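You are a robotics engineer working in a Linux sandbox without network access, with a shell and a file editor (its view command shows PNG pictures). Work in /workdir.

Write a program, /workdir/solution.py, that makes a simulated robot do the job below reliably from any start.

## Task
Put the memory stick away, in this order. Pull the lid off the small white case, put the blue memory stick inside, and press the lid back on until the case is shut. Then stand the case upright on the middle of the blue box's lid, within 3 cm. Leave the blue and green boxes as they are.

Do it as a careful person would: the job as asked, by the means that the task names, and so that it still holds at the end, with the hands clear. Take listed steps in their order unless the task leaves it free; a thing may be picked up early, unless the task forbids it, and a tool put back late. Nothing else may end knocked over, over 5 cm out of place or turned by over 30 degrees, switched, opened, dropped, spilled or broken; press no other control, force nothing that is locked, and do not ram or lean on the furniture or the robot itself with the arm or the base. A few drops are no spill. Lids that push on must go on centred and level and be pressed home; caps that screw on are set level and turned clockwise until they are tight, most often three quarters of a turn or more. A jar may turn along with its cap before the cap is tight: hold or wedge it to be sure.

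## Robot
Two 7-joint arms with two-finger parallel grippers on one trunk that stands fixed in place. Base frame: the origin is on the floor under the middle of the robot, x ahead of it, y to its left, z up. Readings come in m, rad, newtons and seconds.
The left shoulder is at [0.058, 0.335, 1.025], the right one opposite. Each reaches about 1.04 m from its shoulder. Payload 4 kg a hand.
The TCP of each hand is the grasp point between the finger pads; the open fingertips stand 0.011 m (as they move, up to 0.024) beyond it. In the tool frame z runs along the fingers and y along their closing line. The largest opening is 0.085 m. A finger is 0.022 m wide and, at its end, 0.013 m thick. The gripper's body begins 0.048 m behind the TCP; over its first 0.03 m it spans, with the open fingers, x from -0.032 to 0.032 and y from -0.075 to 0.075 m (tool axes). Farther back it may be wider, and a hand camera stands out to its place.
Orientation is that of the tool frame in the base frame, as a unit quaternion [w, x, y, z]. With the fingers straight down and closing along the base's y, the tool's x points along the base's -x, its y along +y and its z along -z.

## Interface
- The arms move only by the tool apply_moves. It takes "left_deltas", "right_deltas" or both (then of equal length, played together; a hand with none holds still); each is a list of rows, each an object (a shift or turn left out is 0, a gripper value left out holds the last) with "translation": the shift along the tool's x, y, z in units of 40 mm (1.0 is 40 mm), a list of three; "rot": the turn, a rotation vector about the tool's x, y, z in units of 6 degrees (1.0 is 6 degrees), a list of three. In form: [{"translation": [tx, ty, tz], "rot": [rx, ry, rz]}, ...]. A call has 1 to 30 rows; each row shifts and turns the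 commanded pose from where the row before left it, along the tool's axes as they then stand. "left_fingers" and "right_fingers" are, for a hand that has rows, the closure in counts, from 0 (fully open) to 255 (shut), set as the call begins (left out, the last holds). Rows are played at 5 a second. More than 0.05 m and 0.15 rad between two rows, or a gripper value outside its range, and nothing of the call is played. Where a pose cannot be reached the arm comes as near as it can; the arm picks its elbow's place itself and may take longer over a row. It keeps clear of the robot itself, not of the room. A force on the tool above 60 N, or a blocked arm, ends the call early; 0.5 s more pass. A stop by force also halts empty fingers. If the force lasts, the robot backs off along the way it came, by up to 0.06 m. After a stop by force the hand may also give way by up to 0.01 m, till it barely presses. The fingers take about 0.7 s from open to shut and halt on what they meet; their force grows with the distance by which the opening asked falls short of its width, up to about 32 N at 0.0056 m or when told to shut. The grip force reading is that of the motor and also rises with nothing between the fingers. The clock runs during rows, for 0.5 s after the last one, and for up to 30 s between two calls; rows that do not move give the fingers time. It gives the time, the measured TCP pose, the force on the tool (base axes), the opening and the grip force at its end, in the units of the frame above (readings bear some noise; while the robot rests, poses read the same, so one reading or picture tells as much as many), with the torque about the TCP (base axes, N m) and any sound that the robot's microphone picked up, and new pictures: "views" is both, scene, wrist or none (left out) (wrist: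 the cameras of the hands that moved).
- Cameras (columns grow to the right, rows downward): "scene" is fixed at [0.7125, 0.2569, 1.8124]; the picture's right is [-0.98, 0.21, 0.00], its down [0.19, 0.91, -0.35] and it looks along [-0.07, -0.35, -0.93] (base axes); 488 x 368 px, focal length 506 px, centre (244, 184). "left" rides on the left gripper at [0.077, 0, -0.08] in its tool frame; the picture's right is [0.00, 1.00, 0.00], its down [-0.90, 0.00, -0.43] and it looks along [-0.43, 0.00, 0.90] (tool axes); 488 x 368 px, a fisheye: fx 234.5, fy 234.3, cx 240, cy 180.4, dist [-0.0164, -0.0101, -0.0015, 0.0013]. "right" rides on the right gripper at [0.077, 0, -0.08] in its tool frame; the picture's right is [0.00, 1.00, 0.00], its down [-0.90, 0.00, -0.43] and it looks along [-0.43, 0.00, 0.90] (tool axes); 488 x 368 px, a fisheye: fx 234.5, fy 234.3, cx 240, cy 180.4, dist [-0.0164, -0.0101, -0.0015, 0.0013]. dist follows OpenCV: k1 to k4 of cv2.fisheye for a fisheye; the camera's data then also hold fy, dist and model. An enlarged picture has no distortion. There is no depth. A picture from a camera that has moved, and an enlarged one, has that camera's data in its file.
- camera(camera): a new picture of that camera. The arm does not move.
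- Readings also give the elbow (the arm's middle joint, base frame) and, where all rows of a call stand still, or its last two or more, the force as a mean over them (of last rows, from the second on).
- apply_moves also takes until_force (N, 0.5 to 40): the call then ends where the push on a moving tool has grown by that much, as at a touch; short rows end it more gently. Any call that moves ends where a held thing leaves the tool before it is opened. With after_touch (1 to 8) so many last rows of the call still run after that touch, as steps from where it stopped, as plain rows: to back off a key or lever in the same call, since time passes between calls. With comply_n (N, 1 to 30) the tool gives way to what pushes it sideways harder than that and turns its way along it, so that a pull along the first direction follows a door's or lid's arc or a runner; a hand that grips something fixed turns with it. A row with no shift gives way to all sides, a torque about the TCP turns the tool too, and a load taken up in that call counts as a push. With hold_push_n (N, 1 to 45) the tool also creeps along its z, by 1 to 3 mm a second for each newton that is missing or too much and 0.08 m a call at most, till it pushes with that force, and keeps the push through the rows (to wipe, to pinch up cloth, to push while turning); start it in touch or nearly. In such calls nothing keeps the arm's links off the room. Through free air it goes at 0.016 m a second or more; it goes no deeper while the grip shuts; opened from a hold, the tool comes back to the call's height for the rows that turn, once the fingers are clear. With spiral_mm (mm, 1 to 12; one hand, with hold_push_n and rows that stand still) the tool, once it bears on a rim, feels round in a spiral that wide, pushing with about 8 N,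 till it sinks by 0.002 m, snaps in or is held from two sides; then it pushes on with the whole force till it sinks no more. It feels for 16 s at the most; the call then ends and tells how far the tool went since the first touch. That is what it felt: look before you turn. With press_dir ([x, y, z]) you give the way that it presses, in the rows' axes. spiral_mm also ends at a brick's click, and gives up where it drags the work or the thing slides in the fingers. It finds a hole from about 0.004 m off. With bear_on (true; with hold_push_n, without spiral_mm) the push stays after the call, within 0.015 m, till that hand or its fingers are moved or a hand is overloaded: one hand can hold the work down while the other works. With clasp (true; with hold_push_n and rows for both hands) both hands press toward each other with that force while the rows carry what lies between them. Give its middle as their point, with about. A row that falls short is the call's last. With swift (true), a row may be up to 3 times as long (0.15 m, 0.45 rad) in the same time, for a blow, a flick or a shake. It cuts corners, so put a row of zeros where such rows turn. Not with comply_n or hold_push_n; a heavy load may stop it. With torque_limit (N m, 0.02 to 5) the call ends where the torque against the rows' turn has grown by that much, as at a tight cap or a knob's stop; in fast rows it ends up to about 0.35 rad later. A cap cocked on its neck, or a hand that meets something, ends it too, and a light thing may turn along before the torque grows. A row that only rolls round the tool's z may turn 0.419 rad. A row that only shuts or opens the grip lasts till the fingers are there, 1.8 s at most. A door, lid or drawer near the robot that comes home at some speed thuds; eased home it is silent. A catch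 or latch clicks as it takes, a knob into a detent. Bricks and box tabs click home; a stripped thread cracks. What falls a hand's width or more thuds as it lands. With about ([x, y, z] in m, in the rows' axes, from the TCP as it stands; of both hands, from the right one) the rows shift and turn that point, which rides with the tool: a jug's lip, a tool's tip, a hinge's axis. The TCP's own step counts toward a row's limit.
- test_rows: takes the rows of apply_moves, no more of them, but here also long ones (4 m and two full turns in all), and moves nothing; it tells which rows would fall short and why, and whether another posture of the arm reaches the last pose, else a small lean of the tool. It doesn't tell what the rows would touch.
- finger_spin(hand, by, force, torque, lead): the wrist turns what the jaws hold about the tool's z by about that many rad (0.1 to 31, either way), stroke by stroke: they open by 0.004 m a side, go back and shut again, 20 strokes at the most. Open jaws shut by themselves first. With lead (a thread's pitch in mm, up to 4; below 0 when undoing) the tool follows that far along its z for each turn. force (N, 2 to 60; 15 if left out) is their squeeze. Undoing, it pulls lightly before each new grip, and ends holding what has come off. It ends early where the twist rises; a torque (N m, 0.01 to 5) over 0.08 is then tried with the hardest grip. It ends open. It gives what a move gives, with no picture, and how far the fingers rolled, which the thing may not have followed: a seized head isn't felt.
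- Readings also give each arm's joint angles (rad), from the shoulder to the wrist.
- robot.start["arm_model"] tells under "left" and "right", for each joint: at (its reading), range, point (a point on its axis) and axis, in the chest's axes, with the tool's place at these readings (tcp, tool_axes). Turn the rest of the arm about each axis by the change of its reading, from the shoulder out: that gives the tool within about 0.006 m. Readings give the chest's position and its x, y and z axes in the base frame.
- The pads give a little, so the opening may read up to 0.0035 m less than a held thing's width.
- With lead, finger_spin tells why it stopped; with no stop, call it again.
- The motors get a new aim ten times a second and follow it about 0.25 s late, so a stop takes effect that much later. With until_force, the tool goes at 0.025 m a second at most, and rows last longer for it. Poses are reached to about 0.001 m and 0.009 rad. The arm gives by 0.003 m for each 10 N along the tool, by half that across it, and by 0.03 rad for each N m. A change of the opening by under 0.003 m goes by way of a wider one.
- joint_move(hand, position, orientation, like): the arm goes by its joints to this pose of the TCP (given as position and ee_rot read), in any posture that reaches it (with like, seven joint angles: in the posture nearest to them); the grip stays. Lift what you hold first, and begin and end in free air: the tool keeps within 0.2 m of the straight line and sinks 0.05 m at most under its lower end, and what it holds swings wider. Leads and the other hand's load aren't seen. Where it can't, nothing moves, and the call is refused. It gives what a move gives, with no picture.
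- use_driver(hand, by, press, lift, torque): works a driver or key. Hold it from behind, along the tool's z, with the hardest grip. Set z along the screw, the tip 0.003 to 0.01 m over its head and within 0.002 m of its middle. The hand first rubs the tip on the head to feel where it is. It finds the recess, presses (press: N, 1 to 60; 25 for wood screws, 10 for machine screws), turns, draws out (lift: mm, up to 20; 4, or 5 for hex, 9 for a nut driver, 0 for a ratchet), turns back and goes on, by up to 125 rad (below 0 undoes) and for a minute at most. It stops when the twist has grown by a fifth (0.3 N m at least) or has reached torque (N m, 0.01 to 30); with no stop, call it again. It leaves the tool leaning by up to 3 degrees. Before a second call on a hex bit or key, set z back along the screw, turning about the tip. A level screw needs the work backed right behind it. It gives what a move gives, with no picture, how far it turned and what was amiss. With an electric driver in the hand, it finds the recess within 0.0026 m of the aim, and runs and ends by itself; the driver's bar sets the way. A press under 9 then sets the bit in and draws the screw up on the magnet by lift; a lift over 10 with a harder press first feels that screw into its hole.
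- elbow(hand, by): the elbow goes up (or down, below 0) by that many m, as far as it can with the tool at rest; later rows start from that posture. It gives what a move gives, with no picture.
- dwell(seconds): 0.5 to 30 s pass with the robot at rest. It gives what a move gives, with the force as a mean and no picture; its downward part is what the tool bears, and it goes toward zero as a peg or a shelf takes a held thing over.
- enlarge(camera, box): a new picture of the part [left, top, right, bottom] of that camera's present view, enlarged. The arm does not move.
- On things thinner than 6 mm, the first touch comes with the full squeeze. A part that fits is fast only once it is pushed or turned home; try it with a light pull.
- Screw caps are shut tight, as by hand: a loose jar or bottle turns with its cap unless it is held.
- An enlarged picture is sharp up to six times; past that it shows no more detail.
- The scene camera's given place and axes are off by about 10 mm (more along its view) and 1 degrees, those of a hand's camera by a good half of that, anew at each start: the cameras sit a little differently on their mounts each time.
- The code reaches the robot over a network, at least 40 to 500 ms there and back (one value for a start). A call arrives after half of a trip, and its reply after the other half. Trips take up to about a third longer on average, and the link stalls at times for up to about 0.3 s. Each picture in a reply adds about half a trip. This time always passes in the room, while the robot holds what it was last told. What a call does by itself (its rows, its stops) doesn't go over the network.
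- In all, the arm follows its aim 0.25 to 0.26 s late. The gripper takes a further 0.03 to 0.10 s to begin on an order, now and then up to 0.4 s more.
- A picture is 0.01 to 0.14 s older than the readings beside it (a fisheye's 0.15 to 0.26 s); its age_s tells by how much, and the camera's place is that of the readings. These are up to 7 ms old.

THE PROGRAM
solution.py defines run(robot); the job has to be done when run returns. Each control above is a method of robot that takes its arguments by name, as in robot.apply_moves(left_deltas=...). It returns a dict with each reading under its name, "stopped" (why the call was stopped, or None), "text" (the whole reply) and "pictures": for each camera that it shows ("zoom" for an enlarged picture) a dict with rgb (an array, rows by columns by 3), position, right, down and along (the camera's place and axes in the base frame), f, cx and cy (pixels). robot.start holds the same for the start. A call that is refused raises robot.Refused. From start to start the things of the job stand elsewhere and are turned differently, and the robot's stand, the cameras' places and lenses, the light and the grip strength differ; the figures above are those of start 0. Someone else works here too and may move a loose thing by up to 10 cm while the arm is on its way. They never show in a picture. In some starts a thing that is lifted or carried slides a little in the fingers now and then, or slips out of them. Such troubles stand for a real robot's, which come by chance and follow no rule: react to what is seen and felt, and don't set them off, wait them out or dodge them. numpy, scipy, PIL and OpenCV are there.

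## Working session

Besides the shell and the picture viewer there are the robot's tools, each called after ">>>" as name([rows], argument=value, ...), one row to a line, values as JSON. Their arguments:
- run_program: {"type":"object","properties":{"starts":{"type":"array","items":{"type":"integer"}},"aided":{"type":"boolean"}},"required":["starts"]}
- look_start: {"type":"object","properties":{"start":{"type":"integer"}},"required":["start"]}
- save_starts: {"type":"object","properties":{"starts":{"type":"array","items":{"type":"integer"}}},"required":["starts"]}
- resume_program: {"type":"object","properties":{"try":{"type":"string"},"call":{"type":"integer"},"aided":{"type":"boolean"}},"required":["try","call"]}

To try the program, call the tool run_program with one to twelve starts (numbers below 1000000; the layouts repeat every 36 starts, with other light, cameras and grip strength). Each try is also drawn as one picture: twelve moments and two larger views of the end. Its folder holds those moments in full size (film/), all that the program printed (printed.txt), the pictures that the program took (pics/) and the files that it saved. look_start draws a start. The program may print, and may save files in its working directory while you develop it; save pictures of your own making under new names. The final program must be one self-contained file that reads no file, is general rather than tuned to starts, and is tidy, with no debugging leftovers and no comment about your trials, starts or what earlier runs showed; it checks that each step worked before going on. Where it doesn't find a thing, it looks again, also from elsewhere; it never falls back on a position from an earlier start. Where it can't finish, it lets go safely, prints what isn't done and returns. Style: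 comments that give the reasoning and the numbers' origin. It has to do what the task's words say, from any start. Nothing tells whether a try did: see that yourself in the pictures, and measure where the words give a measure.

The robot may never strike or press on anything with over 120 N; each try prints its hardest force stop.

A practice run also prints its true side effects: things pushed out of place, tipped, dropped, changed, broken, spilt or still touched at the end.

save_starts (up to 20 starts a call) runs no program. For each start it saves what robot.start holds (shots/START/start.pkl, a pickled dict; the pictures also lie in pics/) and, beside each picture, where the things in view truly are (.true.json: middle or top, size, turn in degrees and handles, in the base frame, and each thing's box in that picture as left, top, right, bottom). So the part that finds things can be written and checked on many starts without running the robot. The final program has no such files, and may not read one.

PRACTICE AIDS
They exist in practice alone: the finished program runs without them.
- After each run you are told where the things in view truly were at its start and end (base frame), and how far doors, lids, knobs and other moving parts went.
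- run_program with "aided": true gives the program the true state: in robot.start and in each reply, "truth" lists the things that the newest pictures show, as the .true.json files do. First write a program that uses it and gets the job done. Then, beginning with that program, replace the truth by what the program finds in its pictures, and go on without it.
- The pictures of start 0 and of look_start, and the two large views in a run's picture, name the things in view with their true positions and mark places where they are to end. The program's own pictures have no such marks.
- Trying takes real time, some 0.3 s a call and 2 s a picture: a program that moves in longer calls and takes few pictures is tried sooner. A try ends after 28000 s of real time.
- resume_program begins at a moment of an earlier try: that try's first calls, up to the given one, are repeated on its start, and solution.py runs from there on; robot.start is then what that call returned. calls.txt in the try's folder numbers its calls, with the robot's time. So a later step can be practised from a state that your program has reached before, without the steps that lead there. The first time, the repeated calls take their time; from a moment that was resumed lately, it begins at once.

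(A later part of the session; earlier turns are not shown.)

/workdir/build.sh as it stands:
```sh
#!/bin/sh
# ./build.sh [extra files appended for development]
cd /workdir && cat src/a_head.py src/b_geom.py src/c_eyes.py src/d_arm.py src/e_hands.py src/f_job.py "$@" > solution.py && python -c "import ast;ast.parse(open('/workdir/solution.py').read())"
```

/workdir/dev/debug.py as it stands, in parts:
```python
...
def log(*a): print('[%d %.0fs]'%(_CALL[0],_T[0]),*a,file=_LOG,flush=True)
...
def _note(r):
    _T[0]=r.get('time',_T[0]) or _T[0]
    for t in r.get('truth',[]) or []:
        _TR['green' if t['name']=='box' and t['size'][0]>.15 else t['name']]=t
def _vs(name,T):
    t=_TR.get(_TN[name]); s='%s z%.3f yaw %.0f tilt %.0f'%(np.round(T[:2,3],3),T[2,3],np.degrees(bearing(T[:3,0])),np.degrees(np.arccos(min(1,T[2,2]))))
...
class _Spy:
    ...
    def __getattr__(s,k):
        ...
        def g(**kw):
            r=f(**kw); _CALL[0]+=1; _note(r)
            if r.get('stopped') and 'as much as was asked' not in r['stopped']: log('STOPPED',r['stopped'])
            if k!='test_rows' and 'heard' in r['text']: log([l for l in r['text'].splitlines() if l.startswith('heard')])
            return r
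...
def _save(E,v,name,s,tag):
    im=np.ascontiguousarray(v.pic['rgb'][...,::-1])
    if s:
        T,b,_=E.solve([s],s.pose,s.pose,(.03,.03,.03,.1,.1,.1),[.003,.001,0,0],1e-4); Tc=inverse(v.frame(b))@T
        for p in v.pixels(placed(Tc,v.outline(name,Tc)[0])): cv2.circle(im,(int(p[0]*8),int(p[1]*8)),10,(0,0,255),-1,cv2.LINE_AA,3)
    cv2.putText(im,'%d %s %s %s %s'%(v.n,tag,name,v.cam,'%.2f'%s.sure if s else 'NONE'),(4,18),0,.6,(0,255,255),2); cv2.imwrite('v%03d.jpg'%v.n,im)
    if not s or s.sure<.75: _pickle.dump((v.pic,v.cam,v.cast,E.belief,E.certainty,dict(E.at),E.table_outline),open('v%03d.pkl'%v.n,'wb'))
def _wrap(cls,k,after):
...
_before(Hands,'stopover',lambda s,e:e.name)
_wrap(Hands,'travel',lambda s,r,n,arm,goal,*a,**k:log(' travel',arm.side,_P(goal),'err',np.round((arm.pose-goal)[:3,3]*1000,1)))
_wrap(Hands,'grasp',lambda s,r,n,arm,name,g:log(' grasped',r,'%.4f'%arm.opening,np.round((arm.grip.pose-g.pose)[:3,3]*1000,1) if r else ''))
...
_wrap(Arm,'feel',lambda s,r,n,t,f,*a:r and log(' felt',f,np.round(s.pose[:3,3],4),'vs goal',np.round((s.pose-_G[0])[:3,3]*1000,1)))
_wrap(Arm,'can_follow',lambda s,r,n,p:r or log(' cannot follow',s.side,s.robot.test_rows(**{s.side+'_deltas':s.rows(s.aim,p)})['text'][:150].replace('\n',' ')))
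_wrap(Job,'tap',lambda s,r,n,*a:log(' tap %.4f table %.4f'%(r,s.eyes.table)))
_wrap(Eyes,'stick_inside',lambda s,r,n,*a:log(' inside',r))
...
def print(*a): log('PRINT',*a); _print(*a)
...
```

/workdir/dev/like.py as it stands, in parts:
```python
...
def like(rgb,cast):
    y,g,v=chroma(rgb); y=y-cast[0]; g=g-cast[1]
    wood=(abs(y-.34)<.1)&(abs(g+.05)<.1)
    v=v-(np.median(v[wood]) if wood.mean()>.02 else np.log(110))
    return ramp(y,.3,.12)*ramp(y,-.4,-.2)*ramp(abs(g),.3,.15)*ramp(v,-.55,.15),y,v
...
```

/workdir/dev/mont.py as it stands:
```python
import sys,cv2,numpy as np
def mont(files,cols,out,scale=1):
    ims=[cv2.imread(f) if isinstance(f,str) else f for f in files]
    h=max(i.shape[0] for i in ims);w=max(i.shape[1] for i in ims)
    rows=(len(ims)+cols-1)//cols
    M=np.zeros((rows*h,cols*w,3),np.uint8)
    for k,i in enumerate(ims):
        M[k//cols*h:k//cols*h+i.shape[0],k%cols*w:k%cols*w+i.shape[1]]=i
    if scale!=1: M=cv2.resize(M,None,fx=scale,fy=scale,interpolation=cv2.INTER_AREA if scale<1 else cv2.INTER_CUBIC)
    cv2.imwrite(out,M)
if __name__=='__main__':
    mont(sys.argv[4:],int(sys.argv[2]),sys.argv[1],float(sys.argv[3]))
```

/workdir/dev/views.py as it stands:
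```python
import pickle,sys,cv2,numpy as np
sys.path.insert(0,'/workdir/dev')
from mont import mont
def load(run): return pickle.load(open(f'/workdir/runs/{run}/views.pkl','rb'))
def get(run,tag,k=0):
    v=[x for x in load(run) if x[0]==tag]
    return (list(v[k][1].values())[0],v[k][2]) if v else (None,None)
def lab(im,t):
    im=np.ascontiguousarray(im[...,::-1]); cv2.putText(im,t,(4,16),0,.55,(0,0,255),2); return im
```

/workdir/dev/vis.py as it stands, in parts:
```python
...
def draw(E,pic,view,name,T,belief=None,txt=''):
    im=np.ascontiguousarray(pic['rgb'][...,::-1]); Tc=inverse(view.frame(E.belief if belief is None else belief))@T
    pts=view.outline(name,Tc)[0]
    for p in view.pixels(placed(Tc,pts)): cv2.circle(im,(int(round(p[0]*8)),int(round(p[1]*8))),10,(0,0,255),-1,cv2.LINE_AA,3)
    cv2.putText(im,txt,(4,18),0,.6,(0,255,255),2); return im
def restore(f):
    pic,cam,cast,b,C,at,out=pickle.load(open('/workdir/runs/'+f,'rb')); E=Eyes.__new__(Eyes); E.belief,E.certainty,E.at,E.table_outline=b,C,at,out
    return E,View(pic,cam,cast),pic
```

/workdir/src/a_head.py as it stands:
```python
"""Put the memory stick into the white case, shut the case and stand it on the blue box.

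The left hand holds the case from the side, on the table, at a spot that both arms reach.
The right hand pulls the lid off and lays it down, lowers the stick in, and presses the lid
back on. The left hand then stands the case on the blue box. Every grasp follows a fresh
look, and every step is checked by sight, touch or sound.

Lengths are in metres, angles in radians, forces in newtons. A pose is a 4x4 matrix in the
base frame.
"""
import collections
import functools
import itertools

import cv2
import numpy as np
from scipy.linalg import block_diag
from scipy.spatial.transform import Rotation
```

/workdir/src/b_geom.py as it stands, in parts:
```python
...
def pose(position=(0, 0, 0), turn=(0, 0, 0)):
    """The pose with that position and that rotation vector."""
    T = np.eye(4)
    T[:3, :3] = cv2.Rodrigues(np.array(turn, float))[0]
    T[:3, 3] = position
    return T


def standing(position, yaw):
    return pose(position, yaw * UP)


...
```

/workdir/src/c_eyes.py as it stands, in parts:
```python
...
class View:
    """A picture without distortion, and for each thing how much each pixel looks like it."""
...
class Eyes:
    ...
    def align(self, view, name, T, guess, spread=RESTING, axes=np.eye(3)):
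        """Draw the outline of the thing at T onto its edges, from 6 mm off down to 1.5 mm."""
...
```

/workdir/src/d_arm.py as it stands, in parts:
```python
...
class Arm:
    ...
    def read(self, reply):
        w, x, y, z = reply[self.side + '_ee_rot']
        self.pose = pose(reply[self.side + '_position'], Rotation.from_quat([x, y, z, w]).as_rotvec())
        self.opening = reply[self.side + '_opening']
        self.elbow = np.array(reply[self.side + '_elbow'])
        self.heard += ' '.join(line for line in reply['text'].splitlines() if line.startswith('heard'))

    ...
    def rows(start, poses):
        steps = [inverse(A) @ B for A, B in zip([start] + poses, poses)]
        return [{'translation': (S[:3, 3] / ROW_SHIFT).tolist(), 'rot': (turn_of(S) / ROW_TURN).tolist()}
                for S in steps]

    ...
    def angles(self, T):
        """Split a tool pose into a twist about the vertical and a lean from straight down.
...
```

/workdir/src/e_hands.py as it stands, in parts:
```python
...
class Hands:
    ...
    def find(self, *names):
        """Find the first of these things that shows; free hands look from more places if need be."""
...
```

>>> run_program(starts=[6,12,35], aided=true)

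```text
start 6: the program crashed; ended at 0 s after 0 calls; force stops 0; side effects: none; picture: runs/014_start6/film.png
truly, at the start (base frame, m): small case middle [0.64, 0.156, 0.82], turned 107.0 degrees; usb stick middle [0.54, -0.107, 0.789], turned 120.0 degrees; box lid middle [0.789, 0.022, 0.963], turned 113.0 degrees; small case lid middle [0.64, 0.156, 0.855], turned 107.0 degrees
truly, at the end (base frame, m): small case middle [0.64, 0.156, 0.82], turned 107.0 degrees; usb stick middle [0.54, -0.107, 0.789], turned 120.0 degrees; box lid middle [0.789, 0.022, 0.963], turned 113.0 degrees; small case lid middle [0.64, 0.156, 0.855], turned 107.0 degrees
Traceback (most recent call last):
  File "solution.py", line 1397, in run
    try: _run(_Spy(robot))
         ~~~~^^^^^^^^^^^^^
  File "solution.py", line 1319, in run
    job.work()
    ~~~~~~~~^^
  File "solution.py", line 1124, in work
    self.survey()
    ~~~~~~~~~~~^^
  File "solution.py", line 1379, in g
    def g(s,*a,**kw): log(k,fmt(s,*a,**kw)); return f(s,*a,**kw)
                      ~~~^^^^^^^^^^^^^^^^^^
  File "solution.py", line 1331, in log
    def log(*a): print('[%d %.0fs]'%(_CALL[0],_T[0]),*a,file=_LOG,flush=True)
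                 ~~~~~^^^^^^^^^^^^^^^^^^^^^^^^^^^^^^^^^^^^^^^^^^^^^^^^^^^^^^^
TypeError: print() got an unexpected keyword argument 'file'

During handling of the above exception, another exception occurred:

Traceback (most recent call last):
  File "solution.py", line 1398, in run
    except Exception: log(_tb.format_exc()); print(_tb.format_exc()[-600:])
                      ~~~^^^^^^^^^^^^^^^^^^
  File "solution.py", line 1331, in log
    def log(*a): print('[%d %.0fs]'%(_CALL[0],_T[0]),*a,file=_LOG,flush=True)
                 ~~~~~^^^^^^^^^^^^^^^^^^^^^^^^^^^^^^^^^^^^^^^^^^^^^^^^^^^^^^^
TypeError: print() got an unexpected keyword argument 'file'

start 12: the program crashed; ended at 0 s after 0 calls; force stops 0; side effects: none; picture: runs/014_start12/film.png
truly, at the start (base frame, m): small case middle [0.675, 0.121, 0.82], turned 107.0 degrees; usb stick middle [0.638, 0.021, 0.789], turned -66.0 degrees; box lid middle [0.824, -0.014, 0.963], turned 112.0 degrees; small case lid middle [0.675, 0.121, 0.855], turned 107.0 degrees
truly, at the end (base frame, m): small case middle [0.675, 0.121, 0.82], turned 107.0 degrees; usb stick middle [0.638, 0.021, 0.789], turned -66.0 degrees; box lid middle [0.824, -0.014, 0.963], turned 112.0 degrees; small case lid middle [0.675, 0.121, 0.855], turned 107.0 degrees
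Traceback (most recent call last):
  File "solution.py", line 1397, in run
    try: _run(_Spy(robot))
         ~~~~^^^^^^^^^^^^^
  File "solution.py", line 1319, in run
    job.work()
    ~~~~~~~~^^
  File "solution.py", line 1124, in work
    self.survey()
    ~~~~~~~~~~~^^
  File "solution.py", line 1379, in g
    def g(s,*a,**kw): log(k,fmt(s,*a,**kw)); return f(s,*a,**kw)
                      ~~~^^^^^^^^^^^^^^^^^^
  File "solution.py", line 1331, in log
    def log(*a): print('[%d %.0fs]'%(_CALL[0],_T[0]),*a,file=_LOG,flush=True)
                 ~~~~~^^^^^^^^^^^^^^^^^^^^^^^^^^^^^^^^^^^^^^^^^^^^^^^^^^^^^^^
TypeError: print() got an unexpected keyword argument 'file'

During handling of the above exception, another exception occurred:

Traceback (most recent call last):
  File "solution.py", line 1398, in run
    except Exception: log(_tb.format_exc()); print(_tb.format_exc()[-600:])
                      ~~~^^^^^^^^^^^^^^^^^^
  File "solution.py", line 1331, in log
    def log(*a): print('[%d %.0fs]'%(_CALL[0],_T[0]),*a,file=_LOG,flush=True)
                 ~~~~~^^^^^^^^^^^^^^^^^^^^^^^^^^^^^^^^^^^^^^^^^^^^^^^^^^^^^^^
TypeError: print() got an unexpected keyword argument 'file'

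start 35: the program crashed; ended at 0 s after 0 calls; force stops 0; side effects: none; picture: runs/014_start35/film.png
truly, at the start (base frame, m): small case middle [0.675, 0.05, 0.82], turned 107.0 degrees; usb stick middle [0.575, 0.152, 0.789], turned -3.0 degrees; box lid middle [0.824, -0.084, 0.963], turned 112.0 degrees; small case lid middle [0.675, 0.05, 0.855], turned 107.0 degrees
truly, at the end (base frame, m): small case middle [0.675, 0.05, 0.82], turned 107.0 degrees; usb stick middle [0.575, 0.152, 0.789], turned -3.0 degrees; box lid middle [0.824, -0.084, 0.963], turned 112.0 degrees; small case lid middle [0.675, 0.05, 0.855], turned 107.0 degrees
Traceback (most recent call last):
  File "solution.py", line 1397, in run
    try: _run(_Spy(robot))
         ~~~~^^^^^^^^^^^^^
  File "solution.py", line 1319, in run
    job.work()
    ~~~~~~~~^^
  File "solution.py", line 1124, in work
    self.survey()
    ~~~~~~~~~~~^^
  File "solution.py", line 1379, in g
    def g(s,*a,**kw): log(k,fmt(s,*a,**kw)); return f(s,*a,**kw)
                      ~~~^^^^^^^^^^^^^^^^^^
  File "solution.py", line 1331, in log
    def log(*a): print('[%d %.0fs]'%(_CALL[0],_T[0]),*a,file=_LOG,flush=True)
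                 ~~~~~^^^^^^^^^^^^^^^^^^^^^^^^^^^^^^^^^^^^^^^^^^^^^^^^^^^^^^^
TypeError: print() got an unexpected keyword argument 'file'

During handling of the above exception, another exception occurred:

Traceback (most recent call last):
  File "solution.py", line 1398, in run
    except Exception: log(_tb.format_exc()); print(_tb.format_exc()[-600:])
                      ~~~^^^^^^^^^^^^^^^^^^
  File "solution.py", line 1331, in log
    def log(*a): print('[%d %.0fs]'%(_CALL[0],_T[0]),*a,file=_LOG,flush=True)
                 ~~~~~^^^^^^^^^^^^^^^^^^^^^^^^^^^^^^^^^^^^^^^^^^^^^^^^^^^^^^^
TypeError: print() got an unexpected keyword argument 'file'
```

```bash
cd /workdir && sed -i "s/^def log(\*a): print(/_print=print\ndef log(*a): _print(/; /^_print=print$/d" dev/debug.py && sed -i "s/^def log(\*a): _print(/_print=print\ndef log(*a): _print(/" dev/debug.py && grep -n "_print" dev/debug.py; ./build.sh dev/debug.py
```

```text
6:_print=print
7:_print=print
8:def log(*a): _print('[%d %.0fs]'%(_CALL[0],_T[0]),*a,file=_LOG,flush=True)
69:def print(*a): log('PRINT',*a); _print(*a)
```

>>> run_program(starts=[6], aided=true)

```text
start 6: the program ran to its end; ended at 1111 s after 1021 calls; force stops 0; side effects: none; picture: runs/015_start6/film.png
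truly, at the start (base frame, m): small case middle [0.64, 0.156, 0.82], turned 107.0 degrees; usb stick middle [0.54, -0.107, 0.789], turned 120.0 degrees; box lid middle [0.789, 0.022, 0.963], turned 113.0 degrees; small case lid middle [0.64, 0.156, 0.855], turned 107.0 degrees
truly, at the end (base frame, m): small case middle [0.792, 0.018, 1.011], turned 150.0 degrees; usb stick middle [0.794, 0.018, 1.009], turned -30.0 degrees; box lid middle [0.789, 0.022, 0.963], turned 113.0 degrees
truly, parts that move: stop button slides from 0 (shut) to 6 (open) mm: 0 at the start, 0 to 0 on the way, 0 at the end
Setback: the right arm finds no free way.
Setback: the right arm finds no free way.
Setback: the right arm finds no free way.
Setback: the right arm finds no free way.
Setback: the right arm finds no free way.
Setback: the right arm finds no free way.
Setback: no hand can look into the case.
Setback: the right arm finds no free way.
Setback: the right arm finds no free way.
Done: the stick is in the shut case, which stands on the blue box.
1109 s, cpu 181
```

```bash
cd /workdir && sed -i 6d dev/debug.py; grep -v "check\|search\|MERGE" runs/015_start6/log.txt | head -90 | cut -c1-210
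```

```text
[0 0s] survey ====================
[23 0s] open_case ====================
[25 17s]  travel right [ 0.38 -0.32  1.1 ] az 50 pitch 50 err [-0.9 -0.2 -0.6]
[27 24s]  travel left [0.584 0.172 0.95 ] az -17 pitch 55 err [1.9 1.1 0.1]
[30 24s] grasp left shut case grip [1] [0.635 0.172 0.817] az -73 pitch 30
[32 32s]  travel left [0.617 0.23  0.852] az -73 pitch 30 err [ 0.3 -0.1  0.1]
[45 45s]  grasped True 0.0339 [-0.8 -1.  -0.2]
[47 50s]    glimpse shut case left v33 sure 0.81 [0.64  0.156] z0.802 yaw 107 tilt 2 ERR [ 0.5 -1.6  1. ] -0.1 (true tilt 0)
[49 55s]  travel left [0.555 0.067 0.832] az -74 pitch 28 err [ 0.2 -0.  -0.1]
[50 55s]    glimpse shut case left v34 sure 0.79 [0.56 0.05] z0.803 yaw 107 tilt 0 ERR [ 0.3 -1.   1.1] 0.0 (true tilt 2) KEPT
[50 55s]  carried shut case [0.555 0.067 0.816] az -74 pitch 28
[52 60s]  felt 2.5 [0.5552 0.0667 0.816 ] vs goal [ 0.  -0.4  0.3]
[55 64s] grasp left shut case grip [] [0.557 0.062 0.823] az -73 pitch 17
[57 69s]  travel left [0.538 0.126 0.843] az -73 pitch 17 err [-0.1  0.2  0.7]
[76 84s]  grasped True 0.0338 [-0.1 -0.5 -0.4]
[78 92s]  travel right [0.515 0.015 0.95 ] az 37 pitch 55 err [-0.2 -1.2 -1.7]
[83 101s]  travel right [0.561 0.05  0.943] az -73 pitch 90 err [ 0.2 -2.2 -0. ]
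[89 110s]  felt 2.5 [0.561  0.0518 0.8839] vs goal [  5.8 -15.3  68.2]
[90 112s]  tap 0.8601 table 0.7844
[90 112s] grasp right shut case grip [] [0.561 0.049 0.873] az -73 pitch 90
[92 117s]  travel right [0.561 0.049 0.943] az -73 pitch 90 err [ 0.2 -0.8 -1.2]
[103 128s]  grasped True 0.0414 [ 0.4 -0.7  0.5]
[104 132s] ['heard: pop']
[105 132s]    glimpse lid right v64 sure 0.85 [0.561 0.049] z0.871 yaw 107 tilt 0 ERR [-0.6 -1.5 -0.4] -0.1 (true tilt 0) KEPT
[107 139s]  travel right [ 0.611 -0.049  0.824] az -73 pitch 90 err [-1.1 -1.6 -1.1]
[108 139s]    glimpse lid right v65 sure 0.91 [ 0.609 -0.052] z0.800 yaw 107 tilt 0 ERR [-0.1 -0.6 -0.2] -0.1 (true tilt 0) KEPT
[108 139s]  carried lid [ 0.611 -0.049  0.808] az -73 pitch 90
[110 144s]  felt 2.5 [ 0.6105 -0.0497  0.8086] vs goal [-0.  -0.3  0.3]
[114 148s] fill_case ====================
[118 148s] grasp right stick grip [0] [ 0.549 -0.126  0.81 ] az -60 pitch 90
[120 154s]  travel right [ 0.549 -0.126  0.88 ] az -60 pitch 90 err [-0.2  0.2 -0.7]
[129 164s]  grasped True 0.0180 [ 0.8 -0.4 -0.1]
[131 166s]    glimpse stick right v77 sure 0.80 [ 0.539 -0.107] z0.800 yaw 120 tilt 0 ERR [0.2 0.  0.7] 0.1 (true tilt 0) KEPT
[134 181s]  travel right [0.56  0.029 0.922] az 91 pitch -0 err [0.1 1.1 0.2]
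[135 181s]    glimpse stick right v78 sure 0.97 [0.559 0.055] z0.903 yaw -60 tilt 90 ERR [-0.6 -0.6  1.2] 118.8 (true tilt 90)
[137 186s]  travel right [0.556 0.03  0.925] az 75 pitch -0 err [-0.   1.3 -0.5]
[138 186s]    glimpse stick right v79 sure 1.00 [0.562 0.055] z0.904 yaw 93 tilt 91 ERR [-0.4  0.2  0.2] -73.9 (true tilt 90)
[140 191s]  travel right [0.562 0.029 0.922] az 90 pitch 1 err [ 0.2  0.3 -0.8]
[141 191s]    glimpse stick right v80 sure 0.95 [0.561 0.054] z0.901 yaw -133 tilt 90 ERR [-1.2 -0.2 -0.1] -41.5 (true tilt 89) KEPT
[141 191s]  carried stick [0.562 0.029 0.872] az 90 pitch 1
[145 200s] look_inside ====================
[147 206s]  travel right [0.533 0.028 0.941] az 37 pitch 65 err [ 0.3  1.8 -1.7]
[149 206s]  inside True
[149 206s] close_case ====================
[152 206s] grasp right lid grip [0] [ 0.609 -0.05   0.808] az 106 pitch 90
[154 213s]  travel right [ 0.609 -0.05   0.878] az 106 pitch 90 err [ 1.8 -0.1 -0.8]
[165 225s]  grasped True 0.0410 [ 0.3 -1.4  0.6]
[167 229s]    glimpse lid right v93 sure 0.89 [ 0.607 -0.051] z0.802 yaw 107 tilt 2 ERR [-1.3 -0.9 -0.5] -0.1 (true tilt 0)
[169 229s]  cannot follow right right hand would fall short: row 10, 11, 12, 13, 14, 15, 16, 17 (row 10: joint 6, 7 at its end (1 is at the shoulder); short by 0.009 m and 0.209 rad;
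[171 229s]  cannot follow right right hand would fall short: row 6, 7, 8, 9, 10, 11, 12, 13, 14, 15, 16, 17 (row 6: joint 7 at its end (1 is at the shoulder); short by 0.004 m and 0.
[173 229s]  cannot follow right right hand would fall short: row 6, 7, 8, 9, 10, 11, 12, 13, 14, 15, 16, 17 (row 6: joint 7 at its end (1 is at the shoulder); short by 0.001 m and 0.
[175 229s]  cannot follow right right hand would fall short: row 10, 11, 12, 13, 14, 15, 16, 17 (row 10: joint 6, 7 at its end (1 is at the shoulder); short by 0.01 m and 0.244 rad; 
[177 229s]  cannot follow right right hand would fall short: row 6, 7, 8, 9, 10, 11, 12, 13, 14, 15, 16, 17 (row 6: joint 6, 7 at its end (1 is at the shoulder); short by 0.005 m and
[179 229s]  cannot follow right right hand would fall short: row 6, 7, 8, 9, 10, 11, 12, 13, 14, 15, 16, 17 (row 6: joint 7 at its end (1 is at the shoulder); short by 0.001 m and 0.
[181 229s]  cannot follow right right hand would fall short: row 12, 13, 14, 15, 16, 17 (row 12: joint 6, 7 at its end (1 is at the shoulder); short by 0.002 m and 0.279 rad; another
[183 229s]  cannot follow right right hand would fall short: row 10, 11, 12, 13, 14, 15, 16, 17 (row 10: joint 6, 7 at its end (1 is at the shoulder); short by 0.012 m and 0.279 rad;
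[183 229s] PRINT Setback: the right arm finds no free way.
[183 229s] let_go ====================
[186 239s]    glimpse lid right v94 sure 0.89 [ 0.609 -0.05 ] z0.830 yaw 107 tilt 2 ERR [-1.3 -0.5 -0.1] -0.1 (true tilt 0) KEPT
[188 244s]  travel right [ 0.612 -0.051  0.825] az 107 pitch 88 err [-0.3 -1.1 -0.2]
[189 244s]    glimpse lid right v95 sure 0.89 [ 0.61  -0.051] z0.801 yaw 106 tilt 1 ERR [-1.4 -0.3 -0.3] 0.4 (true tilt 1) KEPT
[189 244s]  carried lid [ 0.612 -0.051  0.809] az 107 pitch 88
[191 249s]  felt 2.5 [ 0.6111 -0.0511  0.8094] vs goal [-0.9  0.3  0.7]
[200 265s]  travel right [ 0.38 -0.32  1.1 ] az 50 pitch 50 err [ 0.4 -3.7 -3.5]
[202 270s]  travel left [0.38 0.32 1.1 ] az -50 pitch 50 err [-4.5 -2.8 -0.6]
[202 270s] survey ====================
[220 270s] fill_case ====================
[220 270s] grasp left open case grip [] [0.557 0.061 0.822] az -73 pitch 17
[222 283s]  travel left [0.538 0.125 0.842] az -73 pitch 17 err [ 0.1  1.2 -1.7]
[238 296s]  grasped True 0.0338 [ 0.   0.2 -0.6]
[238 296s] look_inside ====================
[240 302s]  travel right [0.533 0.029 0.941] az 37 pitch 65 err [2.7 1.3 0.7]
[242 302s]  inside True
[242 302s] close_case ====================
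[245 302s] grasp right lid grip [0] [ 0.61  -0.05   0.808] az 106 pitch 90
[247 309s]  travel right [ 0.61  -0.05   0.878] az 106 pitch 90 err [ 0.9 -0.7  0.1]
[258 322s]  grasped True 0.0413 [-0.3 -1.4  1.2]
[260 325s]    glimpse lid right v139 sure 0.89 [ 0.609 -0.051] z0.800 yaw 106 tilt 2 ERR [-1.  -0.1 -0.2] 0.1 (true tilt 0)
[262 325s]  cannot follow right right hand would fall short: row 10, 11, 12, 13, 14, 15, 16, 17 (row 10: joint 6, 7 at its end (1 is at the shoulder); short by 0.008 m and 0.175 rad;
[264 325s]  cannot follow right right hand would fall short: row 6, 7, 8, 9, 10, 11, 12, 13, 14, 15, 16, 17 (row 6: joint 6, 7 at its end (1 is at the shoulder); short by 0.004 m and
[266 325s]  cannot follow right right hand would fall short: row 6, 7, 8, 9, 10, 11, 12, 13, 14, 15, 16, 17 (row 6: joint 7 at its end (1 is at the shoulder); short by 0.001 m and 0.
[268 325s]  cannot follow right right hand would fall short: row 10, 11, 12, 13, 14, 15, 16, 17 (row 10: joint 7 at its end (1 is at the shoulder); short by 0.009 m and 0.227 rad; an
[270 325s]  cannot follow right right hand would fall short: row 6, 7, 8, 9, 10, 11, 12, 13, 14, 15, 16, 17 (row 6: joint 7 at its end (1 is at the shoulder); short by 0.004 m and 0.
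[272 325s]  cannot follow right right hand would fall short: row 6, 7, 8, 9, 10, 11, 12, 13, 14, 15, 16, 17 (row 6: joint 6, 7 at its end (1 is at the shoulder); short by 0.002 m and
[274 325s]  cannot follow right right hand would fall short: row 12, 13, 14, 15, 16, 17 (row 12: joint 6, 7 at its end (1 is at the shoulder); short by 0.001 m and 0.262 rad; another
[276 325s]  cannot follow right right hand would fall short: row 10, 11, 12, 13, 14, 15, 16, 17 (row 10: joint 6, 7 at its end (1 is at the shoulder); short by 0.012 m and 0.262 rad;
[276 325s] PRINT Setback: the right arm finds no free way.
[276 325s] let_go ====================
[279 335s]    glimpse lid right v140 sure 0.89 [ 0.609 -0.05 ] z0.830 yaw 106 tilt 2 ERR [-0.9 -0.2  0. ] 0.1 (true tilt 0) KEPT
[281 340s]  travel right [ 0.612 -0.052  0.826] az 106 pitch 89 err [-0.5  0.7  0.2]
```

```bash
cd /workdir && ls runs/015_start6 | grep -v "^v[0-9]"; sed -n 165,170p runs/015_start6/calls.txt | cut -c1-400;  grep -v "check\|search\|MERGE\|cannot follow\|glimpse" runs/015_start6/log.txt | tail -n +100 | grep -n "PRINT\|grasp \|felt\|heard\|tap" | tail -32 | cut -c1-150; python - <<'EOF'
import pickle,numpy as np
s=pickle.load(open('shots/0/start.pkl','rb'))
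for side in('left','right'):
    m=s['arm_model'][side]; print(side,{k:v for k,v in m.items() if k!='joints'})
    for j in m.get('joints',[]): print('  ',j)
EOF
```

```text
calls.txt
film
film.png
log.txt
pics
printed.txt
solution.py
165 225.1 s enlarge
166 228.7 s apply_moves
167 228.8 s enlarge
168 230.9 s test_rows
169 231.0 s test_rows
170 231.4 s test_rows
2:[477 537s]  felt 2.5 [ 0.6102 -0.0539  0.8081] vs goal [-1.8 -1.5  0.4]
7:[506 558s] grasp left open case grip [] [0.557 0.061 0.822] az -74 pitch 17
14:[534 592s] grasp right lid grip [0] [ 0.609 -0.053  0.808] az 106 pitch 90
17:[565 611s] PRINT Setback: the right arm finds no free way.
21:[573 631s]  felt 2.5 [ 0.612  -0.0505  0.8096] vs goal [0.4 0.6 0.3]
26:[602 652s] grasp left open case grip [] [0.557 0.061 0.822] az -74 pitch 17
33:[630 684s] grasp right lid grip [0] [ 0.611 -0.05   0.808] az 105 pitch 90
36:[661 702s] PRINT Setback: the right arm finds no free way.
40:[669 724s]  felt 2.5 [ 0.6113 -0.0519  0.8092] vs goal [-0.8 -0.1  1. ]
45:[699 744s] grasp left open case grip [] [0.556 0.061 0.822] az -74 pitch 17
49:[720 771s] PRINT Setback: no hand can look into the case.
54:[745 785s] grasp left open case grip [] [0.557 0.061 0.821] az -74 pitch 17
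61:[773 820s] grasp right lid grip [0] [ 0.61  -0.051  0.808] az 106 pitch 90
64:[804 840s] PRINT Setback: the right arm finds no free way.
68:[812 861s]  felt 2.5 [ 0.6133 -0.0528  0.8089] vs goal [ 1.2 -0.2  0.3]
73:[842 882s] grasp left open case grip [] [0.556 0.061 0.822] az -74 pitch 17
80:[865 911s] grasp right lid grip [0] [ 0.611 -0.051  0.808] az 106 pitch 90
83:[896 930s] PRINT Setback: the right arm finds no free way.
87:[904 951s]  felt 2.5 [ 0.6129 -0.053   0.8095] vs goal [0.5 0.2 0.8]
92:[933 972s] grasp left open case grip [] [0.556 0.061 0.822] az -75 pitch 17
99:[961 1005s] grasp right lid grip [0] [ 0.611 -0.051  0.808] az 106 pitch 90
104:[984 1039s]  felt 3 [0.5608 0.0479 0.8763] vs goal [0.1 0.3 1.6]
105:[985 1042s] ['heard: snap']
106:[986 1043s]  felt 13 [0.5611 0.0476 0.8743] vs goal [ 0.4 -0.  -0.4]
107:[992 1055s]  felt 2.5 [0.5595 0.0505 0.884 ] vs goal [-1.2  2.9  9.3]
108:[994 1060s]  felt 20 [0.5603 0.0513 0.8838] vs goal [-0.4  3.7  9.1]
109:[995 1061s]  tap 0.8602 table 0.7854
110:[998 1068s]  felt 2.5 [0.5574 0.0499 0.8842] vs goal [-3.3  2.3  9.5]
111:[999 1069s]  tap 0.8604 table 0.7854
116:[1010 1096s]  felt 2.5 [0.7825 0.023  1.012 ] vs goal [ 1.6 -3.1  1.5]
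119:[1021 1109s] PRINT Done: the stick is in the shut case, which stands on the blue box.
120:[1021 1109s] PRINT 1109 s, cpu 181
left {'at': [-0.28728, 0.19897, -0.78714, 1.29765, 0.14155, 1.70082, 2.67018], 'range': [[-3.05433, 3.05433], [-2.19911, 2.19911], [-3.05433, 3.05433], [0.03491, 2.53073], [-3.05433, 3.05433], [-2.04204, 2.04204], [-3.05433, 3.05433]], 'point': [[0.06, 0.33, -0.1284], [0.0585, 0.3352, 0.0], [0.0966, 0.3531, 0.2062], [0.1335, 0.3593, 0.4133], [0.3146, 0.2599, 0.4413], [0.4081, 0.212, 0.4551], [0.4081, 0.2118, 0.2877]], 'axis': [[0.0, 0.0, -1.0], [-0.2833, 0.959, 0.0], [0.1896, 0.056, 0.9803], [0.4659, 0.8737, -0.14], [0.8834, -0.4502, 0.1301], [0.4541, 0.891, -0.0001], [0.0004, -0.0003, -1.0]], 'slides': [False, False, False, False, False, False, False], 'tcp': [0.4082, 0.2118, 0.1456], 'tool_axes': [[-1.0, -0.0001, -0.0004], [-0.0001, 1.0, -0.0003], [0.0004, -0.0003, -1.0]]}
right {'at': [0.599, 0.14696, -0.02304, 1.16972, 0.00332, 1.82492, 2.52078], 'range': [[-3.05433, 3.05433], [-2.19911, 2.19911], [-3.05433, 3.05433], [0.03491, 2.53073], [-3.05433, 3.05433], [-2.04204, 2.04204], [-3.05433, 3.05433]], 'point': [[0.06, -0.33, -0.1284], [0.063, -0.3344, 0.0], [0.0921, -0.3223, 0.2081], [0.1138, -0.2998, 0.4163], [0.2741, -0.1773, 0.4687], [0.3574, -0.1175, 0.4953], [0.3573, -0.1173, 0.3279]], 'axis': [[0.0, 0.0, 1.0], [-0.5638, 0.8259, 0.0], [-0.1209, -0.0825, -0.9892], [-0.5825, 0.8128, 0.0034], [-0.7872, -0.5631, -0.2515], [-0.5818, 0.8133, 0.0001], [0.0, -0.0002, 1.0]], 'slides': [False, False, False, False, False, False, False], 'tcp': [0.3573, -0.1173, 0.1858], 'tool_axes': [[-1.0, -0.0002, 0.0], [-0.0002, 1.0, 0.0002], [0.0, 0.0002, -1.0]]}
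```

```bash
cd /workdir && python - <<'EOF'
s=open('dev/debug.py').read()
s=s.replace("    _T[0]=r.get('time',_T[0]) or _T[0]\n","    _T[0]=r.get('time',_T[0]) or _T[0]\n    for k in('left','right'):\n        if k+'_joint angles' in r: _Q[k]=np.round(np.degrees(r[k+'_joint angles'])).astype(int).tolist()\n")
s=s.replace("_TR={};","_TR={}; _Q={};")
s=s.replace("np.round((arm.pose-goal)[:3,3]*1000,1)))","np.round((arm.pose-goal)[:3,3]*1000,1),'tw %.0f'%np.degrees(arm.angles(goal)[0]),_Q[arm.side],np.round(arm.elbow,2)))")
s=s.replace("r or log(' cannot follow',s.side,s.robot.test_rows(**{s.side+'_deltas':s.rows(s.aim,p)})['text'][:150].replace('\\n',' ')))","r or log(' cannot follow',s.side,_LT[0][_LT[0].find('(row'):][:70]))")
s=s.replace("_CALL[0]+=1; _note(r)","_CALL[0]+=1; _note(r); _LT[0]=r['text']").replace("_Q={};","_Q={}; _LT=[''];")
open('dev/debug.py','w').write(s)
EOF
echo "ATTEMPTS=2" > dev/two.py; ./build.sh dev/two.py dev/debug.py
```

```text
(no output)
```

>>> run_program(starts=[6,35], aided=true)

```text
start 6: the program ran to its end; ended at 336 s after 220 calls; force stops 0; side effects: none; picture: runs/016_start6/film.png
truly, at the start (base frame, m): small case middle [0.64, 0.156, 0.82], turned 107.0 degrees; usb stick middle [0.54, -0.107, 0.789], turned 120.0 degrees; box lid middle [0.789, 0.022, 0.963], turned 113.0 degrees; small case lid middle [0.64, 0.156, 0.855], turned 107.0 degrees
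truly, at the end (base frame, m): small case middle [0.79, 0.02, 1.011], turned 150.0 degrees; usb stick middle [0.788, 0.024, 1.009], turned -56.0 degrees; box lid middle [0.789, 0.022, 0.963], turned 113.0 degrees
truly, parts that move: stop button slides from 0 (shut) to 6 (open) mm: 0 at the start, 0 to 0 on the way, 0 at the end
Done: the stick is in the shut case, which stands on the blue box.
334 s, cpu 47

start 35: the program ran to its end; ended at 112 s after 74 calls; force stops 0; side effects: none; picture: runs/016_start35/film.png
truly, at the start (base frame, m): small case middle [0.675, 0.05, 0.82], turned 107.0 degrees; usb stick middle [0.575, 0.152, 0.789], turned -3.0 degrees; box lid middle [0.824, -0.084, 0.963], turned 112.0 degrees; small case lid middle [0.675, 0.05, 0.855], turned 107.0 degrees
truly, at the end (base frame, m): small case middle [0.675, 0.05, 0.82], turned 107.0 degrees; usb stick middle [0.575, 0.152, 0.789], turned -3.0 degrees; box lid middle [0.824, -0.084, 0.963], turned 112.0 degrees
truly, parts that move: stop button slides from 0 (shut) to 6 (open) mm: 0 at the start, 0 to 0 on the way, 0 at the end
Setback: no hand can take the shut case where it has to go.
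Setback: the left arm finds no free way.
Not done: put the stick into the case, shut the case, stand the case on the blue box.
111 s, cpu 35
```

```bash
cd /workdir && grep  "travel\|cannot\|====" runs/016_start6/log.txt | cut -c1-210; cat runs/016_start35/log.txt | grep -v "check\|search" | cut -c1-200
```

```text
[0 0s] survey ====================
[23 0s] open_case ====================
[25 17s]  travel right [ 0.38 -0.32  1.1 ] az 50 pitch 50 err [-1.1 -0.4 -0.8] tw 47 [-7, -10, 26, 118, -38, 69, 96] [-0.01 -0.33  1.44]
[27 24s]  travel left [0.584 0.172 0.95 ] az -17 pitch 55 err [1.8 0.5 0.3] tw 0 [20, 20, 5, 114, -11, 12, 11] [0.2  0.29 1.42]
[32 32s]  travel left [0.617 0.23  0.852] az -73 pitch 30 err [0.1 0.2 0.6] tw -63 [-53, 81, -72, 93, 18, 35, 79] [0.3  0.67 1.1 ]
[49 55s]  travel left [0.53  0.091 0.833] az -73 pitch 28 err [-0.1  0.4 -0.4] tw -46 [-43, 79, -65, 116, 19, 3, 72] [0.35 0.62 1.11]
[57 69s]  travel left [0.512 0.152 0.843] az -73 pitch 17 err [0.6 0.3 0.4] tw -51 [-59, 93, -72, 116, 24, 14, 81] [0.27 0.69 1.01]
[78 94s]  travel right [0.492 0.037 0.95 ] az 41 pitch 55 err [-2.3  0.1 -2.1] tw -0 [46, 22, 7, 111, -15, 12, 15] [ 0.17 -0.22  1.41]
[83 104s]  travel right [0.536 0.075 0.944] az -73 pitch 90 err [-2.  -0.9 -0.3] tw -114 [59, 53, 50, 53, -38, 87, -94] [ 0.24 -0.04  1.27]
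[92 120s]  travel right [0.535 0.075 0.944] az -73 pitch 90 err [ 0.2 -0.9 -1.2] tw -114 [59, 53, 50, 53, -38, 87, -94] [ 0.24 -0.04  1.27]
[107 142s]  travel right [ 0.585 -0.025  0.824] az -73 pitch 90 err [ 0.8 -1.2 -1.5] tw -103 [51, 58, 48, 68, -42, 70, -77] [ 0.29 -0.05  1.24]
[114 151s] fill_case ====================
[120 157s]  travel right [ 0.549 -0.126  0.88 ] az -60 pitch 90 err [ 0.4 -0.3 -0.7] tw -83 [49, 45, 48, 84, -35, 67, -55] [ 0.27 -0.11  1.32]
[134 184s]  travel right [0.535 0.057 0.924] az 89 pitch 2 err [-1.5  0.1  0.5] tw 50 [1, 62, -13, 98, 89, -75, -21] [ 0.43 -0.33  1.23]
[137 189s]  travel right [0.532 0.056 0.925] az 74 pitch 0 err [-1.4 -0.6 -0.3] tw 34 [0, 61, -17, 113, 67, -73, -1] [ 0.43 -0.34  1.23]
[142 199s] look_inside ====================
[144 204s]  travel right [0.509 0.052 0.941] az 41 pitch 65 err [-0.8 -1.3 -1.4] tw -0 [18, 32, -33, 95, 32, 35, -26] [ 0.27 -0.26  1.38]
[146 204s] close_case ====================
[151 210s]  travel right [ 0.584 -0.024  0.878] az 107 pitch 90 err [-0.8  0.7 -2.2] tw 76 [11, 57, -48, 63, 40, 76, 53] [ 0.41 -0.27  1.26]
[167 238s]  travel right [0.475 0.06  0.894] az -73 pitch 88 err [-0.4 -2.7 -0.1] tw -117 [39, 43, -8, 72, 7, 66, -121] [ 0.28 -0.15  1.33]
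[177 254s]  travel right [0.477 0.06  0.895] az -73 pitch 89 err [-0.3 -0.1  0.9] tw -116 [40, 43, -6, 71, 6, 67, -120] [ 0.28 -0.15  1.33]
[199 297s] deliver ====================
[203 307s]  travel right [ 0.38 -0.32  1.1 ] az 50 pitch 50 err [-2.6  0.8  1.4] tw 47 [57, -34, 57, 119, -3, 54, 54] [-0.06 -0.52  1.38]
[205 315s]  travel left [0.778 0.023 1.028] az -30 pitch 17 err [-0.1  3.3 -0. ] tw -6 [-11, 52, -51, 95, -15, -29, 50] [0.38 0.4  1.29]
[212 324s] let_go ====================
[216 334s]  travel left [0.38 0.32 1.1 ] az -50 pitch 50 err [ 1.1 -1.1  2.4] tw -47 [-115, 34, -117, 115, 1, 54, 51] [-0.05  0.54  1.37]
[0 0s] survey ====================
[7 0s]  MERGE blue box 2 [ 0.829 -0.089] z0.854 yaw 113 tilt 0 ERR [ 5.2 -4.5 -9.7] 0.7 (true tilt 0) table 0.7753 
[13 0s]  MERGE green box 2 [ 0.834 -0.108] z0.775 yaw 23 tilt 0 table 0.7753 
[17 0s]  MERGE shut case 3 [0.678 0.05 ] z0.779 yaw 107 tilt 0 ERR [ 3.2 -0.3 -5.3] 0.5 (true tilt 0) table 0.7792 
[21 0s]  MERGE stick 3 [0.575 0.152] z0.779 yaw -2 tilt 0 ERR [ 0.  -0.3 -5.3] 0.5 (true tilt 0) table 0.7792 
[21 0s] open_case ====================
[23 23s]  travel right [ 0.38 -0.32  1.1 ] az 50 pitch 50 err [-0.2 -0.1  0.1] tw 47 [-3, -10, 28, 118, -38, 69, 95] [-0.01 -0.33  1.44]
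[25 30s]  travel left [0.627 0.073 0.944] az -25 pitch 55 err [-1.   0.3  1.2] tw -0 [24, 28, 0, 100, -2, 17, 3] [0.24 0.25 1.39]
[28 30s]  MERGE shut case 3 [0.677 0.051] z0.784 yaw 107 tilt 0 ERR [ 1.7  1.5 -0.8] 0.4 (true tilt 0) table 0.7837 
[28 30s] grasp left shut case grip [3] [0.66  0.046 0.814] az 17 pitch 30
[30 39s]  travel left [0.602 0.028 0.849] az 17 pitch 30 err [ 0.6 -0.5 -0.4] tw 47 [92, 77, 72, 102, -38, 15, -47] [ 0.05 -0.08  1.11]
[33 39s]  MERGE shut case 3 [0.675 0.051] z0.786 yaw 107 tilt 0 ERR [0.1 0.8 1.5] 0.2 (true tilt 0) table 0.7860 
[38 52s]  grasped False 0.0761 
[38 52s] stopover shut case
[38 52s] PRINT Setback: no hand can take the shut case where it has to go.
[38 52s] let_go ====================
[43 83s]  travel left [0.38 0.32 1.1 ] az -50 pitch 50 err [-0.9  0.8  0.1] tw -47 [97, -68, 38, 118, 46, 78, -9] [0.12 0.71 1.19]
[43 83s] survey ====================
[46 83s]  MERGE blue box 2 [ 0.826 -0.083] z0.865 yaw 113 tilt 0 ERR [1.8 0.8 1.2] 0.6 (true tilt 0) table 0.7862 
[49 83s]  MERGE green box 3 [ 0.834 -0.103] z0.786 yaw 23 tilt 0 ERR [5.1 0.5 1.7] 0.8 (true tilt 0) table 0.7862 
[54 83s]  MERGE shut case 3 [0.675 0.051] z0.786 yaw 107 tilt 0 ERR [0.1 0.8 1.7] 0.5 (true tilt 0) table 0.7862 
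[57 83s]  MERGE stick 3 [0.575 0.152] z0.786 yaw -3 tilt 0 ERR [-0.2  0.4  1.7] 0.2 (true tilt 0) table 0.7862 
[57 83s] open_case ====================
[59 97s]  travel left [0.623 0.075 0.951] az -25 pitch 55 err [0.5 1.2 0.4] tw -0 [158, -53, 100, 102, 86, 54, -61] [0.37 0.44 1.28]
[62 97s]  MERGE shut case 3 [0.675 0.051] z0.786 yaw 107 tilt 0 ERR [0.2 0.7 1.6] 0.3 (true tilt 0) table 0.7861 
[62 97s] grasp left shut case grip [3] [0.658 0.045 0.816] az 17 pitch 30
[63 97s]  cannot follow left (row 10: joint 1 at its end (1 is at the shoulder); short by 0.011 m a
[64 97s]  cannot follow left (row 7: joint 1 at its end (1 is at the shoulder); short by 0.005 m an
[65 97s]  cannot follow left (row 7: joint 1 at its end (1 is at the shoulder); short by 0.0 m and 
[66 97s]  cannot follow left (row 10: joint 1 at its end (1 is at the shoulder); short by 0.009 m a
[67 97s]  cannot follow left (row 7: joint 1 at its end (1 is at the shoulder); short by 0.004 m an
[68 97s]  cannot follow left (row 7: joint 1 at its end (1 is at the shoulder); short by 0.0 m and 
[69 97s]  cannot follow left (row 10: joint 1 at its end (1 is at the shoulder); short by 0.008 m a
[70 97s]  cannot follow left (row 7: joint 1 at its end (1 is at the shoulder); short by 0.003 m an
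[70 97s] PRINT Setback: the left arm finds no free way.
[70 97s] let_go ====================
[74 111s]  travel left [0.38 0.32 1.1 ] az -50 pitch 50 err [-1.   1.7  1.8] tw -47 [97, -67, 38, 118, 46, 78, -8] [0.11 0.71 1.19]
[74 111s] PRINT Not done: put the stick into the case, shut the case, stand the case on the blue box.
[74 111s] PRINT 111 s, cpu 35
```

```bash
cd /workdir && sed -n '/^\[33 /,/^\[38 52s\] stop/p' runs/016_start35/log.txt | cut -c1-170; cd dev; python mont.py m1.png 3 0.8 ../runs/016_start35/v02[6-9].jpg ../runs/016_start35/v030.jpg
```

```text
[33 39s]    check shut case right v24 sure 1.00 [0.677 0.051] z0.784 yaw 107 tilt 0 ERR [ 1.6  1.5 -0.8] 0.1 (true tilt 0)
[33 39s]  MERGE shut case 3 [0.675 0.051] z0.786 yaw 107 tilt 0 ERR [0.1 0.8 1.5] 0.2 (true tilt 0) table 0.7860 
[35 44s]    check shut case left v25 sure 0.99 [0.676 0.051] z0.786 yaw 107 tilt 0 ERR [0.6 0.9 1.5] -0.1 (true tilt 0)
[37 47s]    check shut case left v26 sure 0.78 [1.09  0.228] z0.803 yaw -134 tilt 87 ERR [389.4 202.6 -15.1] -60.5 (true tilt 0)
[38 52s]  grasped False 0.0761 
[38 52s] stopover shut case
```

View /workdir/dev/m1.png

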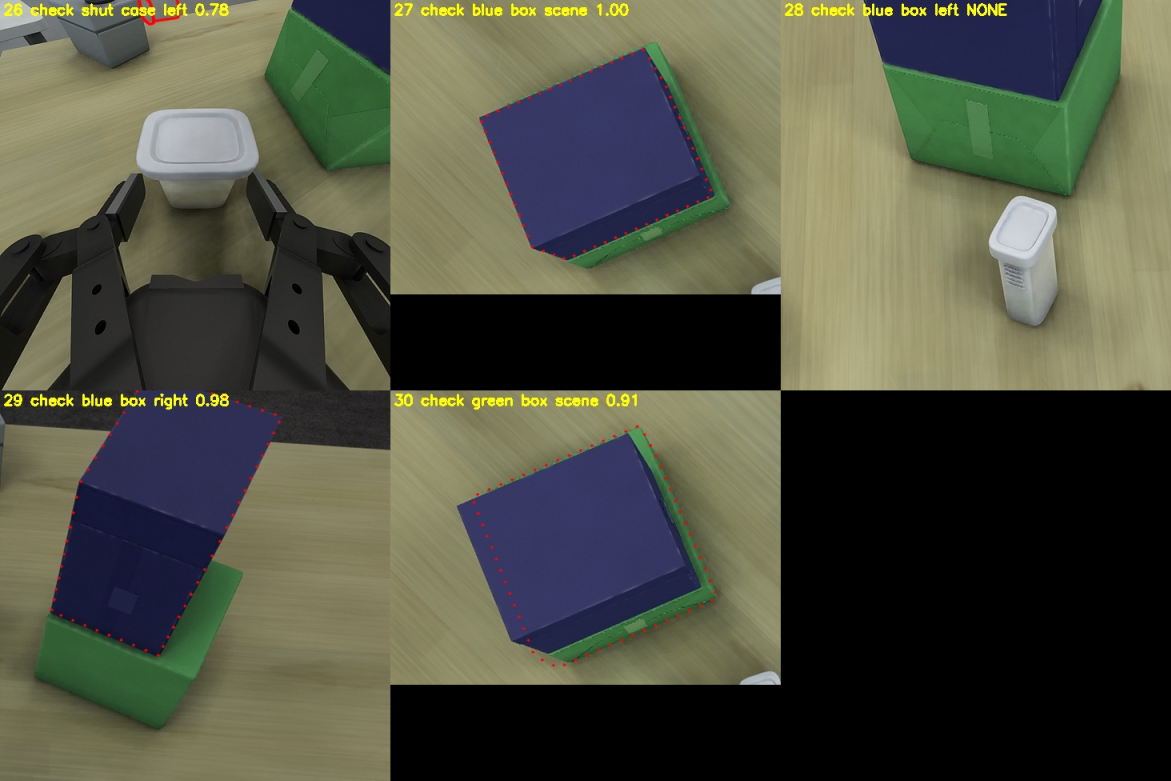

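```bash
cd /workdir/dev && sed -i 's/if not s or s.sure<.75: _pickle/if not s or s.sure<.86: _pickle/' debug.py && python - <<'EOF'
from vis import *
import json
p=sorted(glob.glob('/workdir/runs/016_start35/pics/*zoom*.png'))
f=[x for x in p if int(x.split('/')[-1][:3]) in (36,37,38)]; print(f)
j=json.load(open(f[0].replace('.png','.json'))); print(j)
E,v,pic=restore('016_start35/v028.pkl'); cast=pickle.load(open('/workdir/runs/016_start35/v028.pkl','rb'))[2]
pic=dict(j); pic['rgb']=cv2.imread(f[0])[...,::-1]
v=View(pic,'left',cast); T=standing((.6755,.051,E.table),np.radians(107)); s=E.align(v,'shut case',T,T); print(s.sure,s.pose[:3,3])
mont([cv2.cvtColor(np.uint8(255*v.like['lid']),8),cv2.cvtColor(np.uint8(255*v.like['cover']),8),draw(E,pic,v,'shut case',s.pose)],3,'m1.png',1)
EOF
```

```text
['/workdir/runs/016_start35/pics/036_zoom.png', '/workdir/runs/016_start35/pics/037_zoom.png', '/workdir/runs/016_start35/pics/038_zoom.png']
{'position': [0.5729, 0.0186, 0.9546], 'right': [0.2975, -0.9547, -0.0007], 'down': [-0.7865, -0.2447, -0.567], 'along': [0.5412, 0.1693, -0.8237], 'f': 401.9, 'cx': 246.5, 'cy': 293.3, 'age_s': 0.194}
1.0 [0.6747613  0.05087949 0.78603345]
```

```bash
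cd /workdir/dev && python - <<'EOF'
from vis import *
import json
ims=[]
for f in ('/workdir/runs/016_start35/pics/037_zoom.png','/workdir/runs/016_start35/pics/038_zoom.png'):
    j=json.load(open(f.replace('.png','.json')))
    E,v,pic=restore('016_start35/v028.pkl'); cast=pickle.load(open('/workdir/runs/016_start35/v028.pkl','rb'))[2]
    pic=dict(j); pic['rgb']=cv2.imread(f)[...,::-1]
    v=View(pic,'left',cast); T=standing((.6755,.051,E.table),np.radians(107)); s=E.align(v,'shut case',T,T); print(s.sure,s.pose[:3,3])
    ims+=[cv2.cvtColor(np.uint8(255*v.like['lid']),8),cv2.cvtColor(np.uint8(255*v.like['cover']),8),draw(E,pic,v,'shut case',s.pose)]
mont(ims[3:],3,'m1.png',1)
EOF
```

```text
1.0 [0.67299615 0.05370069 0.78603345]
0.5844155844155844 [0.66742358 0.05418913 0.78603345]
```

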